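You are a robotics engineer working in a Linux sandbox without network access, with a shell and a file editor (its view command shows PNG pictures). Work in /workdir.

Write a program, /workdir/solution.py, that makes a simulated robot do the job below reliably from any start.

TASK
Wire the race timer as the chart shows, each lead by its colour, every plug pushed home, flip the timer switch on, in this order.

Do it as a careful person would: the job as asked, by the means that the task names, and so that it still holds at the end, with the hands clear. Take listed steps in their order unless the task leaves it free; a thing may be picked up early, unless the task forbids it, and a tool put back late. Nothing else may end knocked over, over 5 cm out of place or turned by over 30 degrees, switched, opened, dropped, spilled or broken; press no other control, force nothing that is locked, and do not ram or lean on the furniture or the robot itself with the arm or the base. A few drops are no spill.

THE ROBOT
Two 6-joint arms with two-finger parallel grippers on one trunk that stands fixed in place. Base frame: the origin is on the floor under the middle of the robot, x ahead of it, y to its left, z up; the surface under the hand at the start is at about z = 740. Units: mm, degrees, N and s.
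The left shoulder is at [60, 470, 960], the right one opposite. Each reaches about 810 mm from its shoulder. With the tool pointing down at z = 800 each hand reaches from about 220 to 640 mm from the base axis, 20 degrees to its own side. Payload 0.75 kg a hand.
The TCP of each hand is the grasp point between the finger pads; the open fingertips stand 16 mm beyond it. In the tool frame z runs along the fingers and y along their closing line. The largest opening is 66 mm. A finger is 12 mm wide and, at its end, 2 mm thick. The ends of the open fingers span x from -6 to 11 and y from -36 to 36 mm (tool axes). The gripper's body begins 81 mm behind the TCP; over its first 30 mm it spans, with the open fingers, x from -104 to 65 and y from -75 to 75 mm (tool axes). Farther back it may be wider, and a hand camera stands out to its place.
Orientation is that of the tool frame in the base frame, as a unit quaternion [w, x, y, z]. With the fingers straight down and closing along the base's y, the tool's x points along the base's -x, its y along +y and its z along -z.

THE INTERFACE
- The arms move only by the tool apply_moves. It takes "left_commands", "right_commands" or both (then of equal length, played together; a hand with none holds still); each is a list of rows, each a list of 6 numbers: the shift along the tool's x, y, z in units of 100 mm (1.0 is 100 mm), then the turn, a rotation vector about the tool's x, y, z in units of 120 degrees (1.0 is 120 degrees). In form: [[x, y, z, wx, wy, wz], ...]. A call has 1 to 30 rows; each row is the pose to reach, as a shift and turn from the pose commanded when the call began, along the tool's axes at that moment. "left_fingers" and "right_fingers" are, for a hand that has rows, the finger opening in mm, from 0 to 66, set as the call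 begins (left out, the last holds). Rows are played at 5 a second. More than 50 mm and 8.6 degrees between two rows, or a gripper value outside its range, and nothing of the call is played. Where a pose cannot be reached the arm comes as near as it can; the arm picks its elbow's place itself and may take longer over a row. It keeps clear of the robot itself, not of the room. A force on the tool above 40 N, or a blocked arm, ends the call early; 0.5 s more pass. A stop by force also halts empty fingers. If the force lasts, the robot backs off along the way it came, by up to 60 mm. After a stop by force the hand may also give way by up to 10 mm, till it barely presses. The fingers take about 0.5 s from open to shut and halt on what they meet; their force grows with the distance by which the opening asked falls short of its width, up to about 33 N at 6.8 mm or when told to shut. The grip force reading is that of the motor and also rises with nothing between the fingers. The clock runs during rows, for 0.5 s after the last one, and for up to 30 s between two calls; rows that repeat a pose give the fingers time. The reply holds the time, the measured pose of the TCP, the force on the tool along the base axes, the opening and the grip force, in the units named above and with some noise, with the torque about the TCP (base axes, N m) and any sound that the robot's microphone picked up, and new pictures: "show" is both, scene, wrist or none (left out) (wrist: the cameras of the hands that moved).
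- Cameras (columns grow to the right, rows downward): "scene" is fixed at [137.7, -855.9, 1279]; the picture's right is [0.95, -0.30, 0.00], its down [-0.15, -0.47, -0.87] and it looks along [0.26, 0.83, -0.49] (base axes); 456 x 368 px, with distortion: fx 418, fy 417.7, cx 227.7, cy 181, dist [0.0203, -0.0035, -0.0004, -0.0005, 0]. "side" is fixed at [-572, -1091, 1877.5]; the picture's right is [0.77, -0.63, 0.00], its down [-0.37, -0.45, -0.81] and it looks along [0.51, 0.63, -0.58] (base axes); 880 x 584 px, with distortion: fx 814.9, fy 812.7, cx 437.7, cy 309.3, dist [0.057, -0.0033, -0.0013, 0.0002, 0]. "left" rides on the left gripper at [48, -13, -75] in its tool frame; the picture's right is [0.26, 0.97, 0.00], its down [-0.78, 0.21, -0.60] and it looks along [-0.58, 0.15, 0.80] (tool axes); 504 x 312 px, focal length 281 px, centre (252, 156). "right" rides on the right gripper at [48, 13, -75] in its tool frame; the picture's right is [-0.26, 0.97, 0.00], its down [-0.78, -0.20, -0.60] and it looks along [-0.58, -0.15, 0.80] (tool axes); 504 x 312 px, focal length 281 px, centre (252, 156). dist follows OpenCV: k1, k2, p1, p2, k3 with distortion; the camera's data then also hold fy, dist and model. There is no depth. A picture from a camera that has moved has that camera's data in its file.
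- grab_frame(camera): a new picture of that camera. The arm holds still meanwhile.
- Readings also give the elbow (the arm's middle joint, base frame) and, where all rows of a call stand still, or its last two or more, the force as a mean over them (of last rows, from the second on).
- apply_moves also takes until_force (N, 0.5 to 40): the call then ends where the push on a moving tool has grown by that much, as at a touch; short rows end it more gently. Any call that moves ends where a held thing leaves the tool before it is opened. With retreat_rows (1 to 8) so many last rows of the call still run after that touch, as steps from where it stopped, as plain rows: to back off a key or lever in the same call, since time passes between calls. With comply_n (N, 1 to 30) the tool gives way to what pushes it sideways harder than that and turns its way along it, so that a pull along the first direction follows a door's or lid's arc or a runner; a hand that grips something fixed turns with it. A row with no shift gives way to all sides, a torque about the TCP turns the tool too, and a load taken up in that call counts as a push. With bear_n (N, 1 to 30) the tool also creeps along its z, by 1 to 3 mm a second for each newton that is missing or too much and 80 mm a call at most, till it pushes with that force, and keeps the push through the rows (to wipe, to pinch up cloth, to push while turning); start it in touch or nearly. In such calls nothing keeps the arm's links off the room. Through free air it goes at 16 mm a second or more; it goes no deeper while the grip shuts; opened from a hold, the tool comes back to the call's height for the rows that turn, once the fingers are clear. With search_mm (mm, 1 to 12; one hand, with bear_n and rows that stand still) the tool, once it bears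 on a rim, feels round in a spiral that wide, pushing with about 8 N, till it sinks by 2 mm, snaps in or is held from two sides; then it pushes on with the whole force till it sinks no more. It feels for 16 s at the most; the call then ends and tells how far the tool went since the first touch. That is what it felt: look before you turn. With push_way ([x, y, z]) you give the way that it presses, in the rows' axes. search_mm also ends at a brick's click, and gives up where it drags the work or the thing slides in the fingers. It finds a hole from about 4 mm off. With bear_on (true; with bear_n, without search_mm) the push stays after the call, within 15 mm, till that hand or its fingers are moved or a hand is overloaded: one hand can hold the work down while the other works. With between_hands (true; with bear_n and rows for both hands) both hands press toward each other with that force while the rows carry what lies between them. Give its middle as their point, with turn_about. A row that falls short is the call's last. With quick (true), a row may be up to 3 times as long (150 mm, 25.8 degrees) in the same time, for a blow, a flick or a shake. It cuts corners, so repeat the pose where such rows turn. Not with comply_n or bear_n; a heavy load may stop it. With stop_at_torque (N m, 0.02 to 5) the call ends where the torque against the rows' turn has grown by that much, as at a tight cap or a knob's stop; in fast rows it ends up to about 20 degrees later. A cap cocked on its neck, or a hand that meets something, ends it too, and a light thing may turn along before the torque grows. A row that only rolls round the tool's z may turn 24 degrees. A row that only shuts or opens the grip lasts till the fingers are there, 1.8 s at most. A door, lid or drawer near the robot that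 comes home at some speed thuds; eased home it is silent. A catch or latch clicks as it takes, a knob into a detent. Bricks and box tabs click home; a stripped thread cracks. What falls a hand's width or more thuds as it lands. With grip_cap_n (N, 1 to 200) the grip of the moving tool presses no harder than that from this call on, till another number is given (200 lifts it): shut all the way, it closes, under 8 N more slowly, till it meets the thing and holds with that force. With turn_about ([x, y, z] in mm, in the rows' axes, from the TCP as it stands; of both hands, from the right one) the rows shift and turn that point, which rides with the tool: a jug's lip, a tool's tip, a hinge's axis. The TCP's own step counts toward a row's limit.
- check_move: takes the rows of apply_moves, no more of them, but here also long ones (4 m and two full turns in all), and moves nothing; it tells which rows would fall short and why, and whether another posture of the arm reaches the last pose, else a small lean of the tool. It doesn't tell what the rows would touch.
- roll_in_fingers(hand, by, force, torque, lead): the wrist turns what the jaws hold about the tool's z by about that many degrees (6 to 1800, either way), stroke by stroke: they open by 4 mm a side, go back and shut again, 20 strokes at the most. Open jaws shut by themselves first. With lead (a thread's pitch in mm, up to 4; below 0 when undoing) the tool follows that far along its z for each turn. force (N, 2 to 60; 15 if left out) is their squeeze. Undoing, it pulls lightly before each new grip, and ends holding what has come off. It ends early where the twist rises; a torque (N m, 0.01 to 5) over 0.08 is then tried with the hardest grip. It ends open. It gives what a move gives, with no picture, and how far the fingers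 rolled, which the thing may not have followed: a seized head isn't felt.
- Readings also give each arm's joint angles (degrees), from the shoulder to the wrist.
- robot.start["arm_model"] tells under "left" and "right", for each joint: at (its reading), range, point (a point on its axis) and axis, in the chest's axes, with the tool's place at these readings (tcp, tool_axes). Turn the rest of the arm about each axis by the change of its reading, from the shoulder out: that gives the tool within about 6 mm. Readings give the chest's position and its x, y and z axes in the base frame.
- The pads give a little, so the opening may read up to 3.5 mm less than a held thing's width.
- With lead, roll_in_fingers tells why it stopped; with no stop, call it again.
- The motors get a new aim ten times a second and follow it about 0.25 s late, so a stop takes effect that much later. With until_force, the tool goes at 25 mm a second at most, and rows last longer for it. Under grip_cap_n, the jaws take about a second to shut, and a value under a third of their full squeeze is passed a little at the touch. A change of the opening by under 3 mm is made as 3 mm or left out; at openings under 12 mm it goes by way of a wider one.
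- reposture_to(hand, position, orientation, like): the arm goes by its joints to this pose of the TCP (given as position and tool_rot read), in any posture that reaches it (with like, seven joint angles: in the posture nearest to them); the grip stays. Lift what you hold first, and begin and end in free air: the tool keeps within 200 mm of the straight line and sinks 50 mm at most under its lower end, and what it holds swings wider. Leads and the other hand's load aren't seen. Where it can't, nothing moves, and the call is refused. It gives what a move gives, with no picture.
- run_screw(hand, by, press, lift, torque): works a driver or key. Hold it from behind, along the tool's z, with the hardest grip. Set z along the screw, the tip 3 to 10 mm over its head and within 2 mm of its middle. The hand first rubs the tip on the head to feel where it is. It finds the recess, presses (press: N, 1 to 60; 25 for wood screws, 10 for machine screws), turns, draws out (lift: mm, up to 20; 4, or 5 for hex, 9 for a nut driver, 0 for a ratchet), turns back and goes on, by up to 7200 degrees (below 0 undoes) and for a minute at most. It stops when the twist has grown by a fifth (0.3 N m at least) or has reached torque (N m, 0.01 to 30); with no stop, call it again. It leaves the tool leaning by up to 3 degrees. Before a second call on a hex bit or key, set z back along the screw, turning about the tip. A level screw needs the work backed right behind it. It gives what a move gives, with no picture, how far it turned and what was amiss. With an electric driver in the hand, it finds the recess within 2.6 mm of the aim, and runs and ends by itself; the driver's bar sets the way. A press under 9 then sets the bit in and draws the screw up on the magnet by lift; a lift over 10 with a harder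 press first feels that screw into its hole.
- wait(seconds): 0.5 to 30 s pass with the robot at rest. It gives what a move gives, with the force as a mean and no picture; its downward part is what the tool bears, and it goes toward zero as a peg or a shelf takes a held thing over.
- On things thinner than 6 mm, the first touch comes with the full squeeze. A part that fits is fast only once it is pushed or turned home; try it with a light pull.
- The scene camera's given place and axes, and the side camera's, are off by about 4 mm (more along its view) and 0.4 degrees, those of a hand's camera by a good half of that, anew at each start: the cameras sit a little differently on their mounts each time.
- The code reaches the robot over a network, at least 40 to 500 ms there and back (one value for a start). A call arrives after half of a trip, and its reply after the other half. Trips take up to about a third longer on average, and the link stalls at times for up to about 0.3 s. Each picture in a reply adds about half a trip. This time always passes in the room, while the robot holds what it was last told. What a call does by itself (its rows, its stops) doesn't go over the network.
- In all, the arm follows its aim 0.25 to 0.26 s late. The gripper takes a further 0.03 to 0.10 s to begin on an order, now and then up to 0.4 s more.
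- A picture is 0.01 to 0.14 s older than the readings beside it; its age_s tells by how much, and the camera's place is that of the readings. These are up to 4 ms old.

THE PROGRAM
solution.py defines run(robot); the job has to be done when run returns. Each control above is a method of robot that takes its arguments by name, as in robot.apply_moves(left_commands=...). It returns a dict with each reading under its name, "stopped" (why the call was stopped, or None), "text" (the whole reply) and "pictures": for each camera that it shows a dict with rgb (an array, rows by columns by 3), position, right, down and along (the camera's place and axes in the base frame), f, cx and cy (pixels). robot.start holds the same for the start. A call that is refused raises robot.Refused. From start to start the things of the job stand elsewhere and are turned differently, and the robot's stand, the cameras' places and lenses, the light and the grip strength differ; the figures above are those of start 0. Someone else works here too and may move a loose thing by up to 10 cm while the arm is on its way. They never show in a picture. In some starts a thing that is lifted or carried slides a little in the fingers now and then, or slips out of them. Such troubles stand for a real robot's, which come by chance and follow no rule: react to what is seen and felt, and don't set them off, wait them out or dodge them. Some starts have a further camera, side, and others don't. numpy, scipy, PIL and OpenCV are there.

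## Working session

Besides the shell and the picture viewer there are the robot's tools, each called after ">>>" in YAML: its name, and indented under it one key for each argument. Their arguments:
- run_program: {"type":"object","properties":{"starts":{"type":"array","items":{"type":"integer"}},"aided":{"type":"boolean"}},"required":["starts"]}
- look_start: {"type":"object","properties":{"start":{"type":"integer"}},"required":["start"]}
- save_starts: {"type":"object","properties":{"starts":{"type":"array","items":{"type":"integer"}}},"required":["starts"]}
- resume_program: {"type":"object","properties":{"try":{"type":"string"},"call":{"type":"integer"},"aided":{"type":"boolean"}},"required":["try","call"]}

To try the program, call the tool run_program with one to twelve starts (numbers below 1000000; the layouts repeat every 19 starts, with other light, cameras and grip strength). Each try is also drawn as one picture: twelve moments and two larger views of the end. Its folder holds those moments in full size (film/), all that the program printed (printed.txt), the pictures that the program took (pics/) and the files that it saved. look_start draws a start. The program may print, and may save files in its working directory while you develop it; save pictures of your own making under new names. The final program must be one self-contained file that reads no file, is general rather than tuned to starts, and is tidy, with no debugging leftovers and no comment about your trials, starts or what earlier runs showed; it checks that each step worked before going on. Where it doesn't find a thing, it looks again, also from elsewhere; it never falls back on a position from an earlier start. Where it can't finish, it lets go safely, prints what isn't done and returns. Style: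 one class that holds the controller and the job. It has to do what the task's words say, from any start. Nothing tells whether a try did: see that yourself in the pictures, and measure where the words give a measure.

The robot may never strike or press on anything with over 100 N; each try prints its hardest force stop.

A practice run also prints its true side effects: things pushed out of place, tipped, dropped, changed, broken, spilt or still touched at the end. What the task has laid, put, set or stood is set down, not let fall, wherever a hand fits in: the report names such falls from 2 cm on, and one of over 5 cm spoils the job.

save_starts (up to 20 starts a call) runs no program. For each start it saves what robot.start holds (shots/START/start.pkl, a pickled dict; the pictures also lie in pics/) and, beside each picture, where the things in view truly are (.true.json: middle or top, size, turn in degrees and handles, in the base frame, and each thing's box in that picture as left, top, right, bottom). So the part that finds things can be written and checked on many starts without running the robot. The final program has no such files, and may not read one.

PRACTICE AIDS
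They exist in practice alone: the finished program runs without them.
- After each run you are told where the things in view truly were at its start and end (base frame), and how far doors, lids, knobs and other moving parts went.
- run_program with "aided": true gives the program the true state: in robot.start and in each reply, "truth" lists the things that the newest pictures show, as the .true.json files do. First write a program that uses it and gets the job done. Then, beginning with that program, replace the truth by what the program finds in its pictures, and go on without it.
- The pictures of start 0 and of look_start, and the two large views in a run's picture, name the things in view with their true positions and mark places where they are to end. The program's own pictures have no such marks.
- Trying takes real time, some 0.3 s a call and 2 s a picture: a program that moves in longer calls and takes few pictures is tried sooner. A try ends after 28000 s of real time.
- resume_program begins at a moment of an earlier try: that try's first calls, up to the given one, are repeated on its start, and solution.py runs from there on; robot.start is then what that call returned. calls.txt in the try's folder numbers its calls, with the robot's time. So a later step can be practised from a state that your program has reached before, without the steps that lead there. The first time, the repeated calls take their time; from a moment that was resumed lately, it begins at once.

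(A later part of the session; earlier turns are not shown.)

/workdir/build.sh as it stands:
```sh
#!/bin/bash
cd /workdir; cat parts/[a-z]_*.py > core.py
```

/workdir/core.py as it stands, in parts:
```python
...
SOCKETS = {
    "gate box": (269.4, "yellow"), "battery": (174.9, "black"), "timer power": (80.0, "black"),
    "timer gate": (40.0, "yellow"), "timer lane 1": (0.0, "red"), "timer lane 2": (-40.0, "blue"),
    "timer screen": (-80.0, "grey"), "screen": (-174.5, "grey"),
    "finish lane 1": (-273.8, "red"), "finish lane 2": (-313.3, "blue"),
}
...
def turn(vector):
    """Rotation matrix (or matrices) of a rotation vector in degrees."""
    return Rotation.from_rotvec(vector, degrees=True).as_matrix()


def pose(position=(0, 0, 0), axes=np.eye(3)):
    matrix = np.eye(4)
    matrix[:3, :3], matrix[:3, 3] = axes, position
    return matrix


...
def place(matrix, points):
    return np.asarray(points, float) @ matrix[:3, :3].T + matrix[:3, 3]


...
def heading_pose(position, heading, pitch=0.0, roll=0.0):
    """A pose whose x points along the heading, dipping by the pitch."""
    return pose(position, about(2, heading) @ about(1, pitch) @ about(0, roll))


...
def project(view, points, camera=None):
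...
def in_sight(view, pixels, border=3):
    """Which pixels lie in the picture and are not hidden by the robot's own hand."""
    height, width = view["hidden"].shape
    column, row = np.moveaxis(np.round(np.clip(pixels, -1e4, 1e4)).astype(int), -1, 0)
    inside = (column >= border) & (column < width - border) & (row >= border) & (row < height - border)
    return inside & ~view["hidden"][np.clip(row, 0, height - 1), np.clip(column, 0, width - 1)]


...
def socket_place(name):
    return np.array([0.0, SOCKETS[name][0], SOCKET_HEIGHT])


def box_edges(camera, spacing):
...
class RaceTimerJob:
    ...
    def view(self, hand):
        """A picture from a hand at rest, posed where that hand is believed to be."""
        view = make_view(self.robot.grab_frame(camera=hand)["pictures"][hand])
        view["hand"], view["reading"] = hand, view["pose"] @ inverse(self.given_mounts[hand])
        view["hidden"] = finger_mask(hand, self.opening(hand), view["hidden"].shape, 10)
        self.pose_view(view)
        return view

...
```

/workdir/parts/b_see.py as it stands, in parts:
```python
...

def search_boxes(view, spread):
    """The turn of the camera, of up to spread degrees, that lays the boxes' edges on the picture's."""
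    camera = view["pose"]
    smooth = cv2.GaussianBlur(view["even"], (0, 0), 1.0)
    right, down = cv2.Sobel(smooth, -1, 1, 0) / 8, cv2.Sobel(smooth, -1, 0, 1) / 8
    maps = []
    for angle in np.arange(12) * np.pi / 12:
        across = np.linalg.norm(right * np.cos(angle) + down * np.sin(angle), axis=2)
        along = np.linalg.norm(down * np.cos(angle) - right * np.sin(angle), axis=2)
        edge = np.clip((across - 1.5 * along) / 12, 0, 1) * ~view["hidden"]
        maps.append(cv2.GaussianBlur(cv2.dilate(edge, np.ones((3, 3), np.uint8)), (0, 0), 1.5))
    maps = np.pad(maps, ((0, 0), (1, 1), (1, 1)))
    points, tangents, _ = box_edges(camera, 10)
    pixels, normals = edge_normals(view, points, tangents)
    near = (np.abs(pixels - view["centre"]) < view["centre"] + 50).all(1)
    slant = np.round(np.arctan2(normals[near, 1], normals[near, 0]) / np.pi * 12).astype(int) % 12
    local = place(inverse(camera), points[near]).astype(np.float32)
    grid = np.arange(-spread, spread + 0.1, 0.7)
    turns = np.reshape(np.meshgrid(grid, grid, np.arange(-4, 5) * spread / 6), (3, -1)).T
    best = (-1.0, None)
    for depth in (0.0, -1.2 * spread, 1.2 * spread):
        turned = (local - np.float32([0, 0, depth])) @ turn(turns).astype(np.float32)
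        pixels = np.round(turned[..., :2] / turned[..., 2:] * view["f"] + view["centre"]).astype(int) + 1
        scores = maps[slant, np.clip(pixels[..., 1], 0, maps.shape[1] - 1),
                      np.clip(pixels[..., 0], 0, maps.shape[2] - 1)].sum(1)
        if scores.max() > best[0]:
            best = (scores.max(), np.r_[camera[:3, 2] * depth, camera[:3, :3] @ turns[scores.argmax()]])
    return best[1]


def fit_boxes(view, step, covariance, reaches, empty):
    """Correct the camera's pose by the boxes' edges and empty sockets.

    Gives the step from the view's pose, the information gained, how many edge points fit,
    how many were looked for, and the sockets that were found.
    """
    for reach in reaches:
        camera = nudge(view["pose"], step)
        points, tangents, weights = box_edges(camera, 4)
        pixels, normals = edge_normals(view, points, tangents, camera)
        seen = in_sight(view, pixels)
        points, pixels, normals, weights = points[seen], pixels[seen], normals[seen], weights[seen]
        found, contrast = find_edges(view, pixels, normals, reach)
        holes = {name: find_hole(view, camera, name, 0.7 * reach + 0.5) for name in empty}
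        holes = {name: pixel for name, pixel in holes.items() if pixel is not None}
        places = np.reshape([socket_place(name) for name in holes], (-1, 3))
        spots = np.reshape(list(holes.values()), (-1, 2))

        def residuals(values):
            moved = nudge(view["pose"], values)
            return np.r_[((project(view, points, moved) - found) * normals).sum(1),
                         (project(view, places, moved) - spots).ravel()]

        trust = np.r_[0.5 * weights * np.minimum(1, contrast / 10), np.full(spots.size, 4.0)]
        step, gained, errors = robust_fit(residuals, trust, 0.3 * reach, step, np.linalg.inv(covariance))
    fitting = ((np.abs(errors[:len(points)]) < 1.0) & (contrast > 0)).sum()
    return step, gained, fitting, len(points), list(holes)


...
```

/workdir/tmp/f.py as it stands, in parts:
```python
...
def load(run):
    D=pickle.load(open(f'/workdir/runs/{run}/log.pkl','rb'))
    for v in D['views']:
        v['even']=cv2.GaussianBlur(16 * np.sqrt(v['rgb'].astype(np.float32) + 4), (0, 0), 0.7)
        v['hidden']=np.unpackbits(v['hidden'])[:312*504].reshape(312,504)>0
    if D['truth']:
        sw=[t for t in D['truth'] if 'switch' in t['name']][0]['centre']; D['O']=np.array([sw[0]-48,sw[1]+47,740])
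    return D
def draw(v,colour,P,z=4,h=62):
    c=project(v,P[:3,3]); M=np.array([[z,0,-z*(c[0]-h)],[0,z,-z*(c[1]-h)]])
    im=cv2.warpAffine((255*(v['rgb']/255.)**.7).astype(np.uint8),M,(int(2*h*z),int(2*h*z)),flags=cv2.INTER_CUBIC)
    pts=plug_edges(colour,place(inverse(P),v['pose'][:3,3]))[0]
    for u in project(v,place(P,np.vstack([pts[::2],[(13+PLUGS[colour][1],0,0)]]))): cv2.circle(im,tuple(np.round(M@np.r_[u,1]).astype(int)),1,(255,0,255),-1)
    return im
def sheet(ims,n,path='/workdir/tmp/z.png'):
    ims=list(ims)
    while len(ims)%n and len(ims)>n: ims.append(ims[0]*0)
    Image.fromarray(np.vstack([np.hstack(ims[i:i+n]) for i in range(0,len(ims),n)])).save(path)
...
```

>>> run_program:
  starts: [21,22,24,27,30,31,37]
  aided: true

```text
start 21: the program ran to its end; ended at 95 s after 52 calls; force stops 0; side effects: none; picture: runs/015_start21/film.png
truly, at the start (base frame, mm): red lead middle [349.0, 79.0, 743.0]; red plug middle [283.0, 283.0, 746.0], turned 18.0 degrees; red plug middle [414.0, -125.0, 746.0], turned -162.0 degrees; black lead middle [328.0, -317.0, 743.0]; black plug middle [350.0, -182.0, 746.0], turned -9.0 degrees; black plug middle [306.0, -452.0, 746.0], turned 171.0 degrees; grey lead middle [404.0, 224.0, 743.0]; grey plug middle [439.0, 356.0, 746.0], turned -10.0 degrees; grey plug middle [392.0, 87.0, 746.0], turned 170.0 degrees; blue lead middle [465.0, -308.0, 743.0]; blue plug middle [463.0, -94.0, 746.0], turned 1.0 degrees; blue plug middle [468.0, -522.0, 746.0], turned -179.0 degrees; yellow lead middle [433.0, -32.0, 743.0]; yellow plug middle [402.0, 165.0, 746.0], turned 9.0 degrees; yellow plug middle [464.0, -228.0, 746.0], turned -171.0 degrees; timer switch middle [578.0, -62.0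, 816.0], slid to 0.0 (shut 0.0, open 15.0)
truly, at the end (base frame, mm): red lead middle [349.0, 79.0, 743.0]; red plug middle [283.0, 283.0, 746.0], turned 18.0 degrees; red plug middle [414.0, -125.0, 746.0], turned -162.0 degrees; black lead middle [328.0, -317.0, 743.0]; black plug middle [350.0, -182.0, 746.0], turned -9.0 degrees; black plug middle [306.0, -452.0, 746.0], turned 171.0 degrees; grey lead middle [404.0, 224.0, 743.0]; grey plug middle [439.0, 356.0, 746.0], turned -10.0 degrees; grey plug middle [392.0, 87.0, 746.0], turned 170.0 degrees; blue lead middle [465.0, -308.0, 743.0]; blue plug middle [463.0, -94.0, 746.0], turned 1.0 degrees; blue plug middle [468.0, -522.0, 746.0], turned -179.0 degrees; yellow lead middle [433.0, -32.0, 743.0]; yellow plug middle [402.0, 165.0, 746.0], turned 9.0 degrees; yellow plug middle [464.0, -228.0, 746.0], turned -171.0 degrees; timer switch middle [578.0, -62.0, 816.0], slid to 0.0 (shut 0.0, open 15.0)
truly, parts that move: timer switch slides from 0 (shut) to 15 (open) mm: 0 at the start, 0 to 0 on the way, 0 at the end
[71, 28, 32, 31, 79, 80, 69, 79] [array([-2.1,  1.4,  2.9]), array([ 0.1, -1.5,  2.7])]
MARK m1 t 44.9 call 22

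start 22: the program ran to its end; ended at 107 s after 52 calls; force stops 0; side effects: none; picture: runs/015_start22/film.png
truly, at the start (base frame, mm): red lead middle [321.0, 150.0, 743.0]; red plug middle [287.0, 360.0, 746.0], turned 5.0 degrees; red plug middle [363.0, -58.0, 746.0], turned -169.0 degrees; black lead middle [263.0, -133.0, 743.0]; black plug middle [248.0, 3.0, 746.0], turned 6.0 degrees; black plug middle [278.0, -269.0, 746.0], turned -174.0 degrees; grey lead middle [354.0, 353.0, 743.0]; grey plug middle [387.0, 484.0, 746.0], turned -16.0 degrees; grey plug middle [320.0, 221.0, 746.0], turned 164.0 degrees; blue lead middle [313.0, -215.0, 743.0]; blue plug middle [326.0, -1.0, 746.0], turned -3.0 degrees; blue plug middle [300.0, -428.0, 746.0], turned 177.0 degrees; yellow lead middle [446.0, -89.0, 743.0]; yellow plug middle [442.0, 109.0, 746.0], turned 1.0 degrees; yellow plug middle [451.0, -288.0, 746.0], turned -179.0 degrees; timer switch middle [528.0, -12.0, 816.0], slid to 0.0 (shut 0.0, open 15.0)
truly, at the end (base frame, mm): red lead middle [321.0, 150.0, 743.0]; red plug middle [287.0, 360.0, 746.0], turned 5.0 degrees; red plug middle [363.0, -58.0, 746.0], turned -169.0 degrees; black lead middle [263.0, -133.0, 743.0]; black plug middle [248.0, 3.0, 746.0], turned 6.0 degrees; black plug middle [278.0, -269.0, 746.0], turned -174.0 degrees; grey lead middle [354.0, 353.0, 743.0]; grey plug middle [387.0, 484.0, 746.0], turned -16.0 degrees; grey plug middle [320.0, 221.0, 746.0], turned 164.0 degrees; blue lead middle [313.0, -215.0, 743.0]; blue plug middle [326.0, -1.0, 746.0], turned -3.0 degrees; blue plug middle [300.0, -428.0, 746.0], turned 177.0 degrees; yellow lead middle [446.0, -89.0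, 743.0]; yellow plug middle [442.0, 109.0, 746.0], turned 1.0 degrees; yellow plug middle [451.0, -288.0, 746.0], turned -179.0 degrees; timer switch middle [528.0, -12.0, 816.0], slid to 0.0 (shut 0.0, open 15.0)
truly, parts that move: timer switch slides from 0 (shut) to 15 (open) mm: 0 at the start, 0 to 0 on the way, 0 at the end
[71, 74, 64, 64, 72, 68, 62, 72] [array([-0.4, -0.9,  2.8]), array([ 0.7, -1.5, -3. ])]
MARK m1 t 50.2 call 22

start 24: the program ran to its end; ended at 96 s after 52 calls; force stops 0; side effects: none; picture: runs/015_start24/film.png
truly, at the start (base frame, mm): red lead middle [331.0, 268.0, 743.0]; red plug middle [305.0, 480.0, 746.0], turned 6.0 degrees; red plug middle [356.0, 56.0, 746.0], turned -174.0 degrees; black lead middle [240.0, -244.0, 743.0]; black plug middle [243.0, -107.0, 746.0], turned -1.0 degrees; black plug middle [238.0, -381.0, 746.0], turned 179.0 degrees; grey lead middle [333.0, 355.0, 745.0]; grey plug middle [356.0, 489.0, 746.0], turned -12.0 degrees; grey plug middle [316.0, 219.0, 747.0], turned 175.0 degrees; blue lead middle [391.0, -124.0, 744.0]; blue plug middle [400.0, 77.0, 746.0], turned 17.0 degrees; blue plug middle [351.0, -327.0, 746.0], turned 178.0 degrees; yellow lead middle [381.0, -60.0, 743.0]; yellow plug middle [363.0, 138.0, 746.0], turned 5.0 degrees; yellow plug middle [399.0, -258.0, 746.0], turned -176.0 degrees; timer switch middle [528.0, -12.0, 816.0], slid to 0.0 (shut 0.0, open 15.0)
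truly, at the end (base frame, mm): red lead middle [331.0, 268.0, 743.0]; red plug middle [305.0, 480.0, 746.0], turned 6.0 degrees; red plug middle [356.0, 56.0, 746.0], turned -174.0 degrees; black lead middle [240.0, -244.0, 743.0]; black plug middle [243.0, -107.0, 746.0], turned -1.0 degrees; black plug middle [238.0, -381.0, 746.0], turned 179.0 degrees; grey lead middle [333.0, 355.0, 745.0]; grey plug middle [316.0, 219.0, 747.0], turned 175.0 degrees; blue lead middle [391.0, -124.0, 744.0]; blue plug middle [400.0, 77.0, 746.0], turned 17.0 degrees; blue plug middle [351.0, -327.0, 746.0], turned 178.0 degrees; yellow lead middle [381.0, -60.0, 743.0]; yellow plug middle [363.0, 138.0, 746.0], turned 5.0 degrees; yellow plug middle [399.0, -258.0, 746.0], turned -176.0 degrees; timer switch middle [528.0, -12.0, 816.0], slid to 0.0 (shut 0.0, open 15.0)
truly, parts that move: timer switch slides from 0 (shut) to 15 (open) mm: 0 at the start, 0 to 0 on the way, 0 at the end
[72, 76, 69, 61, 71, 70, 67, 69] [array([-2.1, -1.2, -2.1]), array([-3.4,  1. ,  3.3])]
MARK m1 t 45.4 call 22

start 27: the program ran to its end; ended at 99 s after 52 calls; force stops 0; side effects: none; picture: runs/015_start27/film.png
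truly, at the start (base frame, mm): red lead middle [378.0, 340.0, 743.0]; red plug middle [403.0, 552.0, 746.0], turned -7.0 degrees; red plug middle [353.0, 127.0, 746.0], turned 173.0 degrees; black lead middle [297.0, -143.0, 743.0]; black plug middle [301.0, -6.0, 746.0], turned -2.0 degrees; black plug middle [293.0, -279.0, 746.0], turned 178.0 degrees; grey lead middle [413.0, 299.0, 743.0]; grey plug middle [397.0, 434.0, 746.0], turned 7.0 degrees; grey plug middle [429.0, 163.0, 746.0], turned -173.0 degrees; blue lead middle [363.0, -133.0, 743.0]; blue plug middle [313.0, 75.0, 746.0], turned 13.0 degrees; blue plug middle [412.0, -341.0, 746.0], turned -167.0 degrees; yellow lead middle [408.0, 69.0, 743.0]; yellow plug middle [394.0, 268.0, 746.0], turned 4.0 degrees; yellow plug middle [423.0, -129.0, 746.0], turned -176.0 degrees; timer switch middle [528.0, -12.0, 816.0], slid to 0.0 (shut 0.0, open 15.0)
truly, at the end (base frame, mm): red lead middle [378.0, 340.0, 743.0]; red plug middle [403.0, 552.0, 746.0], turned -7.0 degrees; red plug middle [353.0, 127.0, 746.0], turned 173.0 degrees; black lead middle [297.0, -143.0, 743.0]; black plug middle [301.0, -6.0, 746.0], turned -2.0 degrees; black plug middle [293.0, -279.0, 746.0], turned 178.0 degrees; grey lead middle [413.0, 299.0, 743.0]; grey plug middle [397.0, 434.0, 746.0], turned 7.0 degrees; grey plug middle [429.0, 163.0, 746.0], turned -173.0 degrees; blue lead middle [363.0, -133.0, 743.0]; blue plug middle [313.0, 75.0, 746.0], turned 13.0 degrees; blue plug middle [412.0, -341.0, 746.0], turned -167.0 degrees; yellow lead middle [408.0, 69.0, 743.0]; yellow plug middle [394.0, 268.0, 746.0], turned 4.0 degrees; yellow plug middle [423.0, -129.0, 746.0], turned -176.0 degrees; timer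 switch middle [528.0, -12.0, 816.0], slid to 0.0 (shut 0.0, open 15.0)
truly, parts that move: timer switch slides from 0 (shut) to 15 (open) mm: 0 at the start, 0 to 0 on the way, 0 at the end
[75, 74, 61, 61, 79, 72, 65, 78] [array([-3.3,  1.3, -0.6]), array([-1.5, -1.6, -2.2])]
MARK m1 t 46.7 call 22

start 30: the program ran to its end; ended at 104 s after 52 calls; force stops 0; side effects: none; picture: runs/015_start30/film.png
truly, at the start (base frame, mm): red lead middle [346.0, 187.0, 743.0]; red plug middle [407.0, 393.0, 746.0], turned -16.0 degrees; red plug middle [286.0, -18.0, 746.0], turned 164.0 degrees; black lead middle [323.0, -164.0, 743.0]; black plug middle [351.0, -30.0, 746.0], turned -12.0 degrees; black plug middle [294.0, -298.0, 746.0], turned 168.0 degrees; grey lead middle [296.0, 212.0, 743.0]; grey plug middle [297.0, 348.0, 746.0], turned -1.0 degrees; grey plug middle [294.0, 75.0, 746.0], turned 179.0 degrees; blue lead middle [404.0, -228.0, 743.0]; blue plug middle [447.0, -19.0, 746.0], turned -12.0 degrees; blue plug middle [361.0, -438.0, 746.0], turned 168.0 degrees; yellow lead middle [408.0, -66.0, 743.0]; yellow plug middle [412.0, 133.0, 746.0], turned -1.0 degrees; yellow plug middle [405.0, -265.0, 747.0], turned -179.0 degrees; timer switch middle [528.0, -12.0, 816.0], slid to 0.0 (shut 0.0, open 15.0)
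truly, at the end (base frame, mm): red lead middle [346.0, 187.0, 743.0]; red plug middle [407.0, 393.0, 746.0], turned -16.0 degrees; red plug middle [286.0, -18.0, 746.0], turned 164.0 degrees; black lead middle [323.0, -164.0, 743.0]; black plug middle [351.0, -30.0, 746.0], turned -12.0 degrees; black plug middle [294.0, -298.0, 746.0], turned 168.0 degrees; grey lead middle [296.0, 212.0, 743.0]; grey plug middle [297.0, 348.0, 746.0], turned -1.0 degrees; grey plug middle [294.0, 75.0, 746.0], turned 179.0 degrees; blue lead middle [404.0, -228.0, 743.0]; blue plug middle [447.0, -19.0, 746.0], turned -12.0 degrees; blue plug middle [361.0, -438.0, 746.0], turned 168.0 degrees; yellow lead middle [408.0, -66.0, 743.0]; yellow plug middle [412.0, 133.0, 746.0], turned -1.0 degrees; yellow plug middle [405.0, -265.0, 747.0], turned -179.0 degrees; timer switch middle [528.0, -12.0, 816.0], slid to 0.0 (shut 0.0, open 15.0)
truly, parts that move: timer switch slides from 0 (shut) to 15 (open) mm: 0 at the start, 0 to 0 on the way, 0 at the end
[75, 84, 75, 71, 81, 74, 71, 75] [array([1.8, 1.6, 2.7]), array([ 1.2, -1.8, -3.8])]
MARK m1 t 48.0 call 22

start 31: the program ran to its end; ended at 99 s after 52 calls; force stops 0; side effects: none; picture: runs/015_start31/film.png
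truly, at the start (base frame, mm): red lead middle [381.0, 126.0, 743.0]; red plug middle [426.0, 336.0, 746.0], turned -12.0 degrees; red plug middle [336.0, -83.0, 746.0], turned 168.0 degrees; black lead middle [372.0, -235.0, 743.0]; black plug middle [415.0, -105.0, 746.0], turned -18.0 degrees; black plug middle [330.0, -365.0, 746.0], turned 162.0 degrees; grey lead middle [456.0, 77.0, 745.0]; grey plug middle [435.0, 211.0, 746.0], turned 6.0 degrees; grey plug middle [492.0, -55.0, 748.0], turned -160.0 degrees; blue lead middle [452.0, -360.0, 743.0]; blue plug middle [498.0, -151.0, 746.0], turned -12.0 degrees; blue plug middle [406.0, -569.0, 746.0], turned 168.0 degrees; yellow lead middle [441.0, -157.0, 743.0]; yellow plug middle [486.0, 37.0, 746.0], turned -12.0 degrees; yellow plug middle [397.0, -351.0, 746.0], turned 167.0 degrees; timer switch middle [578.0, -112.0, 816.0], slid to 0.0 (shut 0.0, open 15.0)
truly, at the end (base frame, mm): red lead middle [381.0, 126.0, 743.0]; red plug middle [426.0, 336.0, 746.0], turned -12.0 degrees; red plug middle [336.0, -83.0, 746.0], turned 168.0 degrees; black lead middle [372.0, -235.0, 743.0]; black plug middle [415.0, -105.0, 746.0], turned -18.0 degrees; black plug middle [330.0, -365.0, 746.0], turned 162.0 degrees; grey lead middle [456.0, 77.0, 745.0]; grey plug middle [435.0, 211.0, 746.0], turned 6.0 degrees; grey plug middle [492.0, -55.0, 748.0], turned -160.0 degrees; blue lead middle [452.0, -360.0, 743.0]; blue plug middle [498.0, -151.0, 746.0], turned -12.0 degrees; blue plug middle [406.0, -569.0, 746.0], turned 168.0 degrees; yellow lead middle [441.0, -157.0, 743.0]; yellow plug middle [486.0, 37.0, 746.0], turned -12.0 degrees; yellow plug middle [397.0, -351.0, 746.0], turned 167.0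 degrees; timer switch middle [578.0, -112.0, 816.0], slid to 0.0 (shut 0.0, open 15.0)
truly, parts that move: timer switch slides from 0 (shut) to 15 (open) mm: 0 at the start, 0 to 0 on the way, 0 at the end
[67, 78, 65, 70, 78, 72, 66, 75] [array([ 0. , -3.3,  3. ]), array([0.4, 0.6, 3.8])]
MARK m1 t 46.4 call 22

start 37: the program ran to its end; ended at 113 s after 52 calls; force stops 0; side effects: none; picture: runs/015_start37/film.png
truly, at the start (base frame, mm): red lead middle [352.0, 278.0, 743.0]; red plug middle [300.0, 484.0, 746.0], turned 9.0 degrees; red plug middle [409.0, 72.0, 746.0], turned -165.0 degrees; black lead middle [302.0, -123.0, 745.0]; black plug middle [243.0, 1.0, 746.0], turned 20.0 degrees; black plug middle [385.0, -229.0, 747.0], turned -134.0 degrees; grey lead middle [322.0, 291.0, 745.0]; grey plug middle [346.0, 424.0, 747.0], turned -14.0 degrees; grey plug middle [307.0, 155.0, 746.0], turned 175.0 degrees; blue lead middle [331.0, -195.0, 743.0]; blue plug middle [287.0, 14.0, 746.0], turned 12.0 degrees; blue plug middle [377.0, -404.0, 746.0], turned -165.0 degrees; yellow lead middle [428.0, 81.0, 743.0]; yellow plug middle [437.0, 280.0, 746.0], turned -2.0 degrees; yellow plug middle [420.0, -118.0, 746.0], turned 178.0 degrees; timer switch middle [528.0, -12.0, 816.0], slid to 0.0 (shut 0.0, open 15.0)
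truly, at the end (base frame, mm): red lead middle [352.0, 278.0, 743.0]; red plug middle [300.0, 484.0, 746.0], turned 9.0 degrees; red plug middle [409.0, 72.0, 746.0], turned -165.0 degrees; black lead middle [302.0, -123.0, 745.0]; black plug middle [243.0, 1.0, 746.0], turned 20.0 degrees; black plug middle [385.0, -229.0, 747.0], turned -134.0 degrees; grey lead middle [322.0, 291.0, 745.0]; grey plug middle [346.0, 424.0, 747.0], turned -14.0 degrees; grey plug middle [307.0, 155.0, 746.0], turned 175.0 degrees; blue lead middle [331.0, -195.0, 743.0]; blue plug middle [287.0, 14.0, 746.0], turned 12.0 degrees; blue plug middle [377.0, -404.0, 746.0], turned -165.0 degrees; yellow lead middle [428.0, 81.0, 743.0]; yellow plug middle [437.0, 280.0, 746.0], turned -2.0 degrees; yellow plug middle [420.0, -118.0, 746.0], turned 178.0 degrees; timer switch middle [528.0, -12.0, 816.0], slid to 0.0 (shut 0.0, open 15.0)
truly, parts that move: timer switch slides from 0 (shut) to 15 (open) mm: 0 at the start, 0 to 0 on the way, 0 at the end
[73, 73, 72, 68, 68, 69, 59, 69] [array([-1.7, -1.8, -1.1]), array([-2.2,  2.7,  2.7])]
MARK m1 t 53.1 call 22
```

```bash
cd /workdir; ls -la --time-style=full-iso runs/015*/log.pkl
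```

```text
-rw-r--r-- 1 agent agent 11980953 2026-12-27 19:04:48.728294690 +0000 runs/015_start21/log.pkl
-rw-r--r-- 1 agent agent 11981069 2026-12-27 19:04:57.912294278 +0000 runs/015_start22/log.pkl
-rw-r--r-- 1 agent agent 11981123 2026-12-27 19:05:19.012293330 +0000 runs/015_start24/log.pkl
-rw-r--r-- 1 agent agent 11981100 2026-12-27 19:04:52.836294506 +0000 runs/015_start27/log.pkl
-rw-r--r-- 1 agent agent 11981093 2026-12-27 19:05:21.888293201 +0000 runs/015_start30/log.pkl
-rw-r--r-- 1 agent agent 11981281 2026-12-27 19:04:51.968294545 +0000 runs/015_start31/log.pkl
-rw-r--r-- 1 agent agent 11981157 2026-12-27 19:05:27.924292930 +0000 runs/015_start37/log.pkl
```

```bash
cd /workdir/tmp; export OMP_NUM_THREADS=1 OPENBLAS_NUM_THREADS=1; cat >> f.py <<'E'
def boxes(v,cam=None):
    cam=v['pose'] if cam is None else cam
    im=(255*(v['rgb']/255.)**.7).astype(np.uint8); im[v['hidden']]//=2
    for u in project(v,np.vstack([box_edges(cam,4)[0]]+[socket_place(n) for n in SOCKETS]),cam):
        if abs(u).max()<1e3: cv2.circle(im,tuple(np.round(u).astype(int)),1,(255,0,255),-1)
    return im
E
cat > t2.py <<'E'
from f import *
D=load('015_start21'); V=D['views']
for v in V[1:5]: print(v['fit'])
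print(D['errors'][:34])
sheet([boxes(v) for v in V[1:7]],3)
E
python3 t2.py
```

```text
(array([ -4. ,  23.2, -19.3,   0.3,   4.8,   0.6]), np.int64(147), 206, [])
(array([-1.9, -5.4, -4.7, -1.2, -0.9, -2.1]), np.int64(69), 239, [])
(array([ 4.2, -5.7, 10.7, -1.8,  1.7, -2. ]), np.int64(145), 449, [])
(array([ 9.9, -5.3, -0.8, -1.5, -1.1, -1.7]), np.int64(62), 199, [])
[ 7.4  7.2 -3.4 -0.7  0.4  0.2  1.  -3.4  2.  -0.5  0.   0.   0.2  0.1 -0.   0.   0.   0.   0.   0.2 -0.1  0.   0.9  1.   0.   0.2 -0.1 -0.  -0.   0.   0.   0.  -0.  -0. ]
```

View /workdir/tmp/z.png

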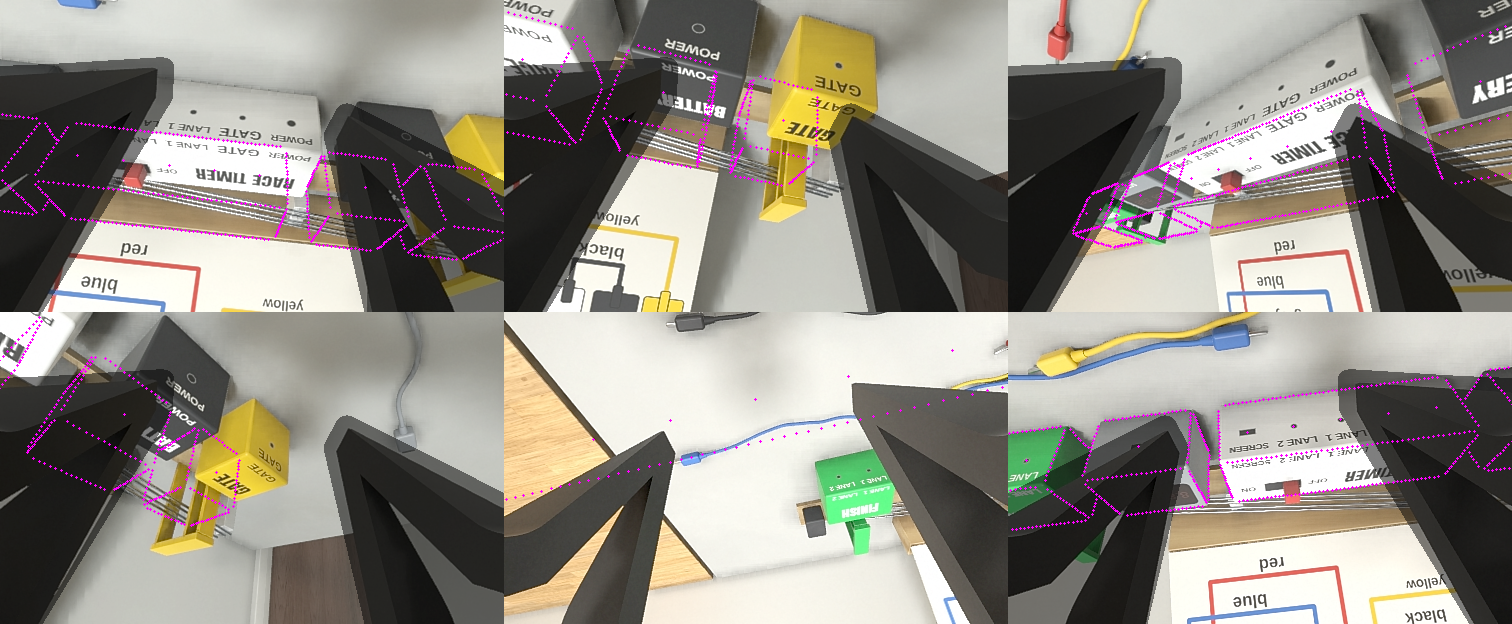

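```bash
cd /workdir; python3 - <<'E'
p='/workdir/parts/b_see.py'; s=open(p).read()
a=s.index('def search_boxes'); b=s.index('def fit_boxes')
old=s[a:b]
new=old.replace('"""The turn of the camera, of up to spread degrees, that lays the boxes\' edges on the picture\'s."""','"""The likeliest turns of the camera, of up to spread degrees, that lay the boxes\' edges on the picture\'s."""')
i=new.index('    best = (-1.0, None)')
new=new[:i]+'''    depths, scores = np.array([0.0, -1.5, 1.5]) * spread, []
    for depth in depths:
        turned = (local - np.float32([0, 0, depth])) @ turn(turns).astype(np.float32)
        pixels = np.round(turned[..., :2] / turned[..., 2:] * view["f"] + view["centre"]).astype(int) + 1
        scores.append(maps[slant, np.clip(pixels[..., 1], 0, maps.shape[1] - 1),
                           np.clip(pixels[..., 0], 0, maps.shape[2] - 1)].sum(1))
    depths, scores, steps = depths[np.argmax(scores, 0)], np.max(scores, 0), []
    for _ in range(count):
        best = scores.argmax()
        steps.append(np.r_[camera[:3, 2] * depths[best], camera[:3, :3] @ turns[best]])
        scores[np.linalg.norm((turns - turns[best])[:, :2], axis=1) < 2.5] = -1
    return steps


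'''
new=new.replace('def search_boxes(view, spread):','def search_boxes(view, spread, count):')
s=s[:a]+new+s[b:]
open(p,'w').write(s)
E
./build.sh; cd tmp; export OMP_NUM_THREADS=1 OPENBLAS_NUM_THREADS=1; cat > t2.py <<'E'
from f import *
import glob
class R: pass
for run in sorted(glob.glob('../runs/01[45]_*')):
    D=load(run[8:]); V=D['views']
    for i in (1,2,6,7):
        v=V[i]; h=v['hand']
        v['pose']=D['base']@v['reading']@D['mounts'][h]
        cov=np.diag([25,25,15,4,4,4.])**2; out=[]; t=time.time()
        for st in search_boxes(v,14,5):
            step,g,f,n,holes=fit_boxes(v,st,cov,(7,5,3,2,2),list(SOCKETS)); out.append((int(f+30*len(holes)),int(f),n,len(holes),step))
        k=int(np.argmax([o[0] for o in out]))
        print(run[12:],i,k,out[k][1:],[o[0] for o in out],round(time.time()-t,1))
E
python3 t2.py
```

```text
start0 1 0 (169, 215, 3, array([  6.7, -10.1,  -3.6,  -1.1,  -2.1,   1.3])) [259, 133, 123, 139, 147] 3.4
start0 2 2 (205, 250, 2, array([  5.1, -11. ,  -4.6,  -1.4,  -2.3,   0.6])) [264, 145, 265, 112, 103] 2.9
start0 6 0 (178, 218, 3, array([13.8, -8.4,  0.1,  0.5,  1.6, -1.4])) [268, 140, 154, 132, 146] 3.2
start0 7 0 (183, 223, 2, array([14.4, -8.1, -5.3,  0.5,  0.1, -2.4])) [243, 130, 131, 129, 144] 2.7
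start1 1 0 (126, 197, 4, array([ 3.3, -6.3, -2.2, -0. , -1.2, -0.8])) [246, 138, 149, 160, 169] 3.3
start1 2 3 (193, 247, 2, array([ 2.5, -7.1, -4.8,  0. , -1.6, -1.1])) [234, 148, 101, 253, 106] 2.3
start1 6 0 (142, 215, 5, array([ 4.2, -5.6, -3.8, -2.7, -2.9,  4.9])) [292, 171, 202, 158, 149] 3.3
start1 7 0 (152, 222, 1, array([ 3.5, -3.3, -5.9, -3.4, -2.5,  5.4])) [182, 116, 172, 116, 97] 2.6
start13 1 0 (149, 204, 3, array([ 7.5, -7.3, -3.8,  0.6, -1.1,  1. ])) [239, 130, 151, 157, 138] 3.3
start13 2 0 (206, 249, 2, array([ 5.9, -7.9, -5.8,  0.4, -1.7,  0.9])) [266, 151, 265, 111, 112] 2.4
start13 6 0 (175, 214, 4, array([ 3.1, -3.8, -1.7,  1.5, -0.9, -0.1])) [295, 153, 151, 180, 144] 3.3
start13 7 0 (176, 225, 2, array([ 2.6, -1.3, -4.7,  1.4, -1.4,  0. ])) [236, 116, 180, 116, 81] 2.4
start21 1 1 (145, 196, 3, array([34. ,  6.6, -1.4,  0.1,  2.5,  0.2])) [142, 235, 122, 172, 127] 2.9
start21 2 0 (132, 192, 2, array([ 26.2,   9.8, -23.1,  -1. ,  -6.2,   0.4])) [192, 114, 89, 118, 80] 2.1
start21 6 0 (200, 252, 4, array([22.2, -3.4, -2. ,  0.4,  0.5, -2.2])) [320, 134, 135, 146, 111] 2.7
start21 7 0 (173, 224, 2, array([14.4, -2.2, -5.3,  0. , -0.2, -2.9])) [233, 104, 121, 116, 110] 2.2
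start22 1 0 (139, 196, 3, array([-0.6, 10.7, -1.9, -2.4, -1.5, -0.5])) [229, 126, 137, 121, 168] 4.1
start22 2 0 (187, 248, 2, array([-2.9,  9.6, -5.2, -2.3, -2. , -1. ])) [247, 149, 86, 100, 244] 2.4
start22 6 0 (177, 246, 4, array([ 3.9, 21.2, -1.9, -1.4, -3.2,  2.3])) [297, 297, 167, 146, 129] 3.0
start22 7 3 (170, 254, 1, array([ 5.1, 21.2, -4.7, -1.3, -3. ,  4. ])) [185, 181, 108, 200, 93] 2.3
start24 1 0 (158, 218, 5, array([ 4.4, -6.1, -4.1,  3. , -2.2, -3.1])) [308, 134, 132, 141, 115] 3.3
start24 2 0 (198, 250, 2, array([ 4.8, -8.1, -6.5,  3.5, -2.4, -3.2])) [258, 189, 144, 93, 258] 2.4
start24 6 0 (164, 229, 5, array([-2.4, -6.6, -5.8, -1.9, -4.2,  6.7])) [314, 313, 137, 159, 125] 3.3
start24 7 0 (167, 225, 2, array([-4.7, -4.6, -6.4, -2.8, -3.3,  7.7])) [227, 166, 111, 77, 70] 2.4
start27 1 0 (156, 207, 3, array([ 9. ,  7.6, -0.9, -1.3,  1.5,  3. ])) [246, 156, 127, 154, 116] 3.0
start27 2 0 (198, 248, 2, array([ 7.9,  7.5, -5.4, -1.5, -0.2,  3.7])) [258, 110, 103, 117, 170] 2.5
start27 6 0 (178, 224, 3, array([ 4.5,  3.2, -6.8,  0.3, -1. ,  0.4])) [268, 148, 173, 142, 138] 3.2
start27 7 0 (164, 226, 2, array([ 4.2,  3.6, -7.4,  0.3, -1.3,  0.3])) [224, 108, 131, 121, 99] 2.5
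start30 1 0 (150, 200, 4, array([ 1.1, -4.8, -5.7,  0.4, -2.8, -2.1])) [270, 145, 148, 137, 123] 3.0
start30 2 0 (210, 247, 2, array([ 1.5, -6.2, -5.2,  0.8, -2.8, -2.3])) [270, 109, 99, 149, 188] 2.1
start30 6 0 (194, 232, 4, array([ 1.3,  9.2, -4.4,  0.6, -4.2, -1.2])) [314, 158, 168, 144, 127] 3.0
start30 7 0 (170, 225, 2, array([ 4.2, 11.6, -5.3,  0.7, -4. ,  0.5])) [230, 99, 121, 115, 123] 2.7
start31 1 3 (128, 185, 4, array([  5.6, -11.7,  -0.3,  -2.1,   3.1,   5.5])) [134, 138, 155, 248, 130] 3.0
start31 2 3 (198, 246, 2, array([  1.3, -10.7,  -5.4,  -2.9,   0.8,   7.1])) [232, 127, 117, 258, 97] 2.2
start31 6 0 (179, 232, 3, array([  1.5, -17. ,  -4.2,  -0.9,  -0.5,   2. ])) [269, 201, 138, 139, 132] 3.1
start31 7 0 (169, 225, 2, array([  4.8, -15.7,  -6. ,  -1. ,  -1. ,   1.8])) [229, 131, 111, 114, 94] 2.4
start37 1 0 (164, 220, 3, array([ 9.1,  6. , -3.8, -0.1, -2. ,  1. ])) [254, 134, 132, 182, 154] 3.1
start37 2 0 (192, 249, 2, array([ 8.9,  5.1, -5.5, -0.3, -2.4,  0.4])) [252, 164, 82, 104, 102] 2.2
start37 6 2 (146, 208, 3, array([13.3,  3.3, -4.7, -1.3, -0.6,  1. ])) [234, 132, 236, 124, 141] 3.4
start37 7 1 (135, 225, 0, array([ 6.5, 31.9,  0.1, -2.9, -1.4, -1.3])) [134, 135, 131, 108, 76] 2.8
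```

```bash
cd /workdir/tmp; export OMP_NUM_THREADS=1 OPENBLAS_NUM_THREADS=1; cat > t2.py <<'E'
from f import *
import glob
ims=[]
for run in sorted(glob.glob('../runs/015_*'))[1:]:
    D=load(run[8:]); V=D['views']
    for c in ('grey','black'):
      k=0
      for v in V[10:][::-1]:
        for t in D['truth']:
            if t['name']!=c+' plug': continue
            P=heading_pose(np.array(t['centre'])-D['O'],t['yaw']+90)@pose((-2,0,.5))
            if in_sight(v,project(v,place(P,[(-20,0,0),(20,0,0)]))).all() and np.linalg.norm(P[:3,3]-v['pose'][:3,3])<330 and k<5:
                d=np.linalg.norm(P[:3,3]-v['pose'][:3,3]); h=281*38/d; im=draw(v,c,P,75/h,h) if 0 else None
                u=project(v,P[:3,3]); z=75/h; M=np.array([[z,0,-z*(u[0]-h)],[0,z,-z*(u[1]-h)]]); im=cv2.warpAffine(v['rgb'],M,(150,150),flags=cv2.INTER_CUBIC)
                cv2.putText(im,'%d'%d,(2,10),0,.4,(255,0,255)); ims.append(im); k+=1
      ims+=[np.zeros((150,150,3),np.uint8)]*(5-k)
sheet(ims,10)
E
python3 t2.py
```

```text
(no output)
```

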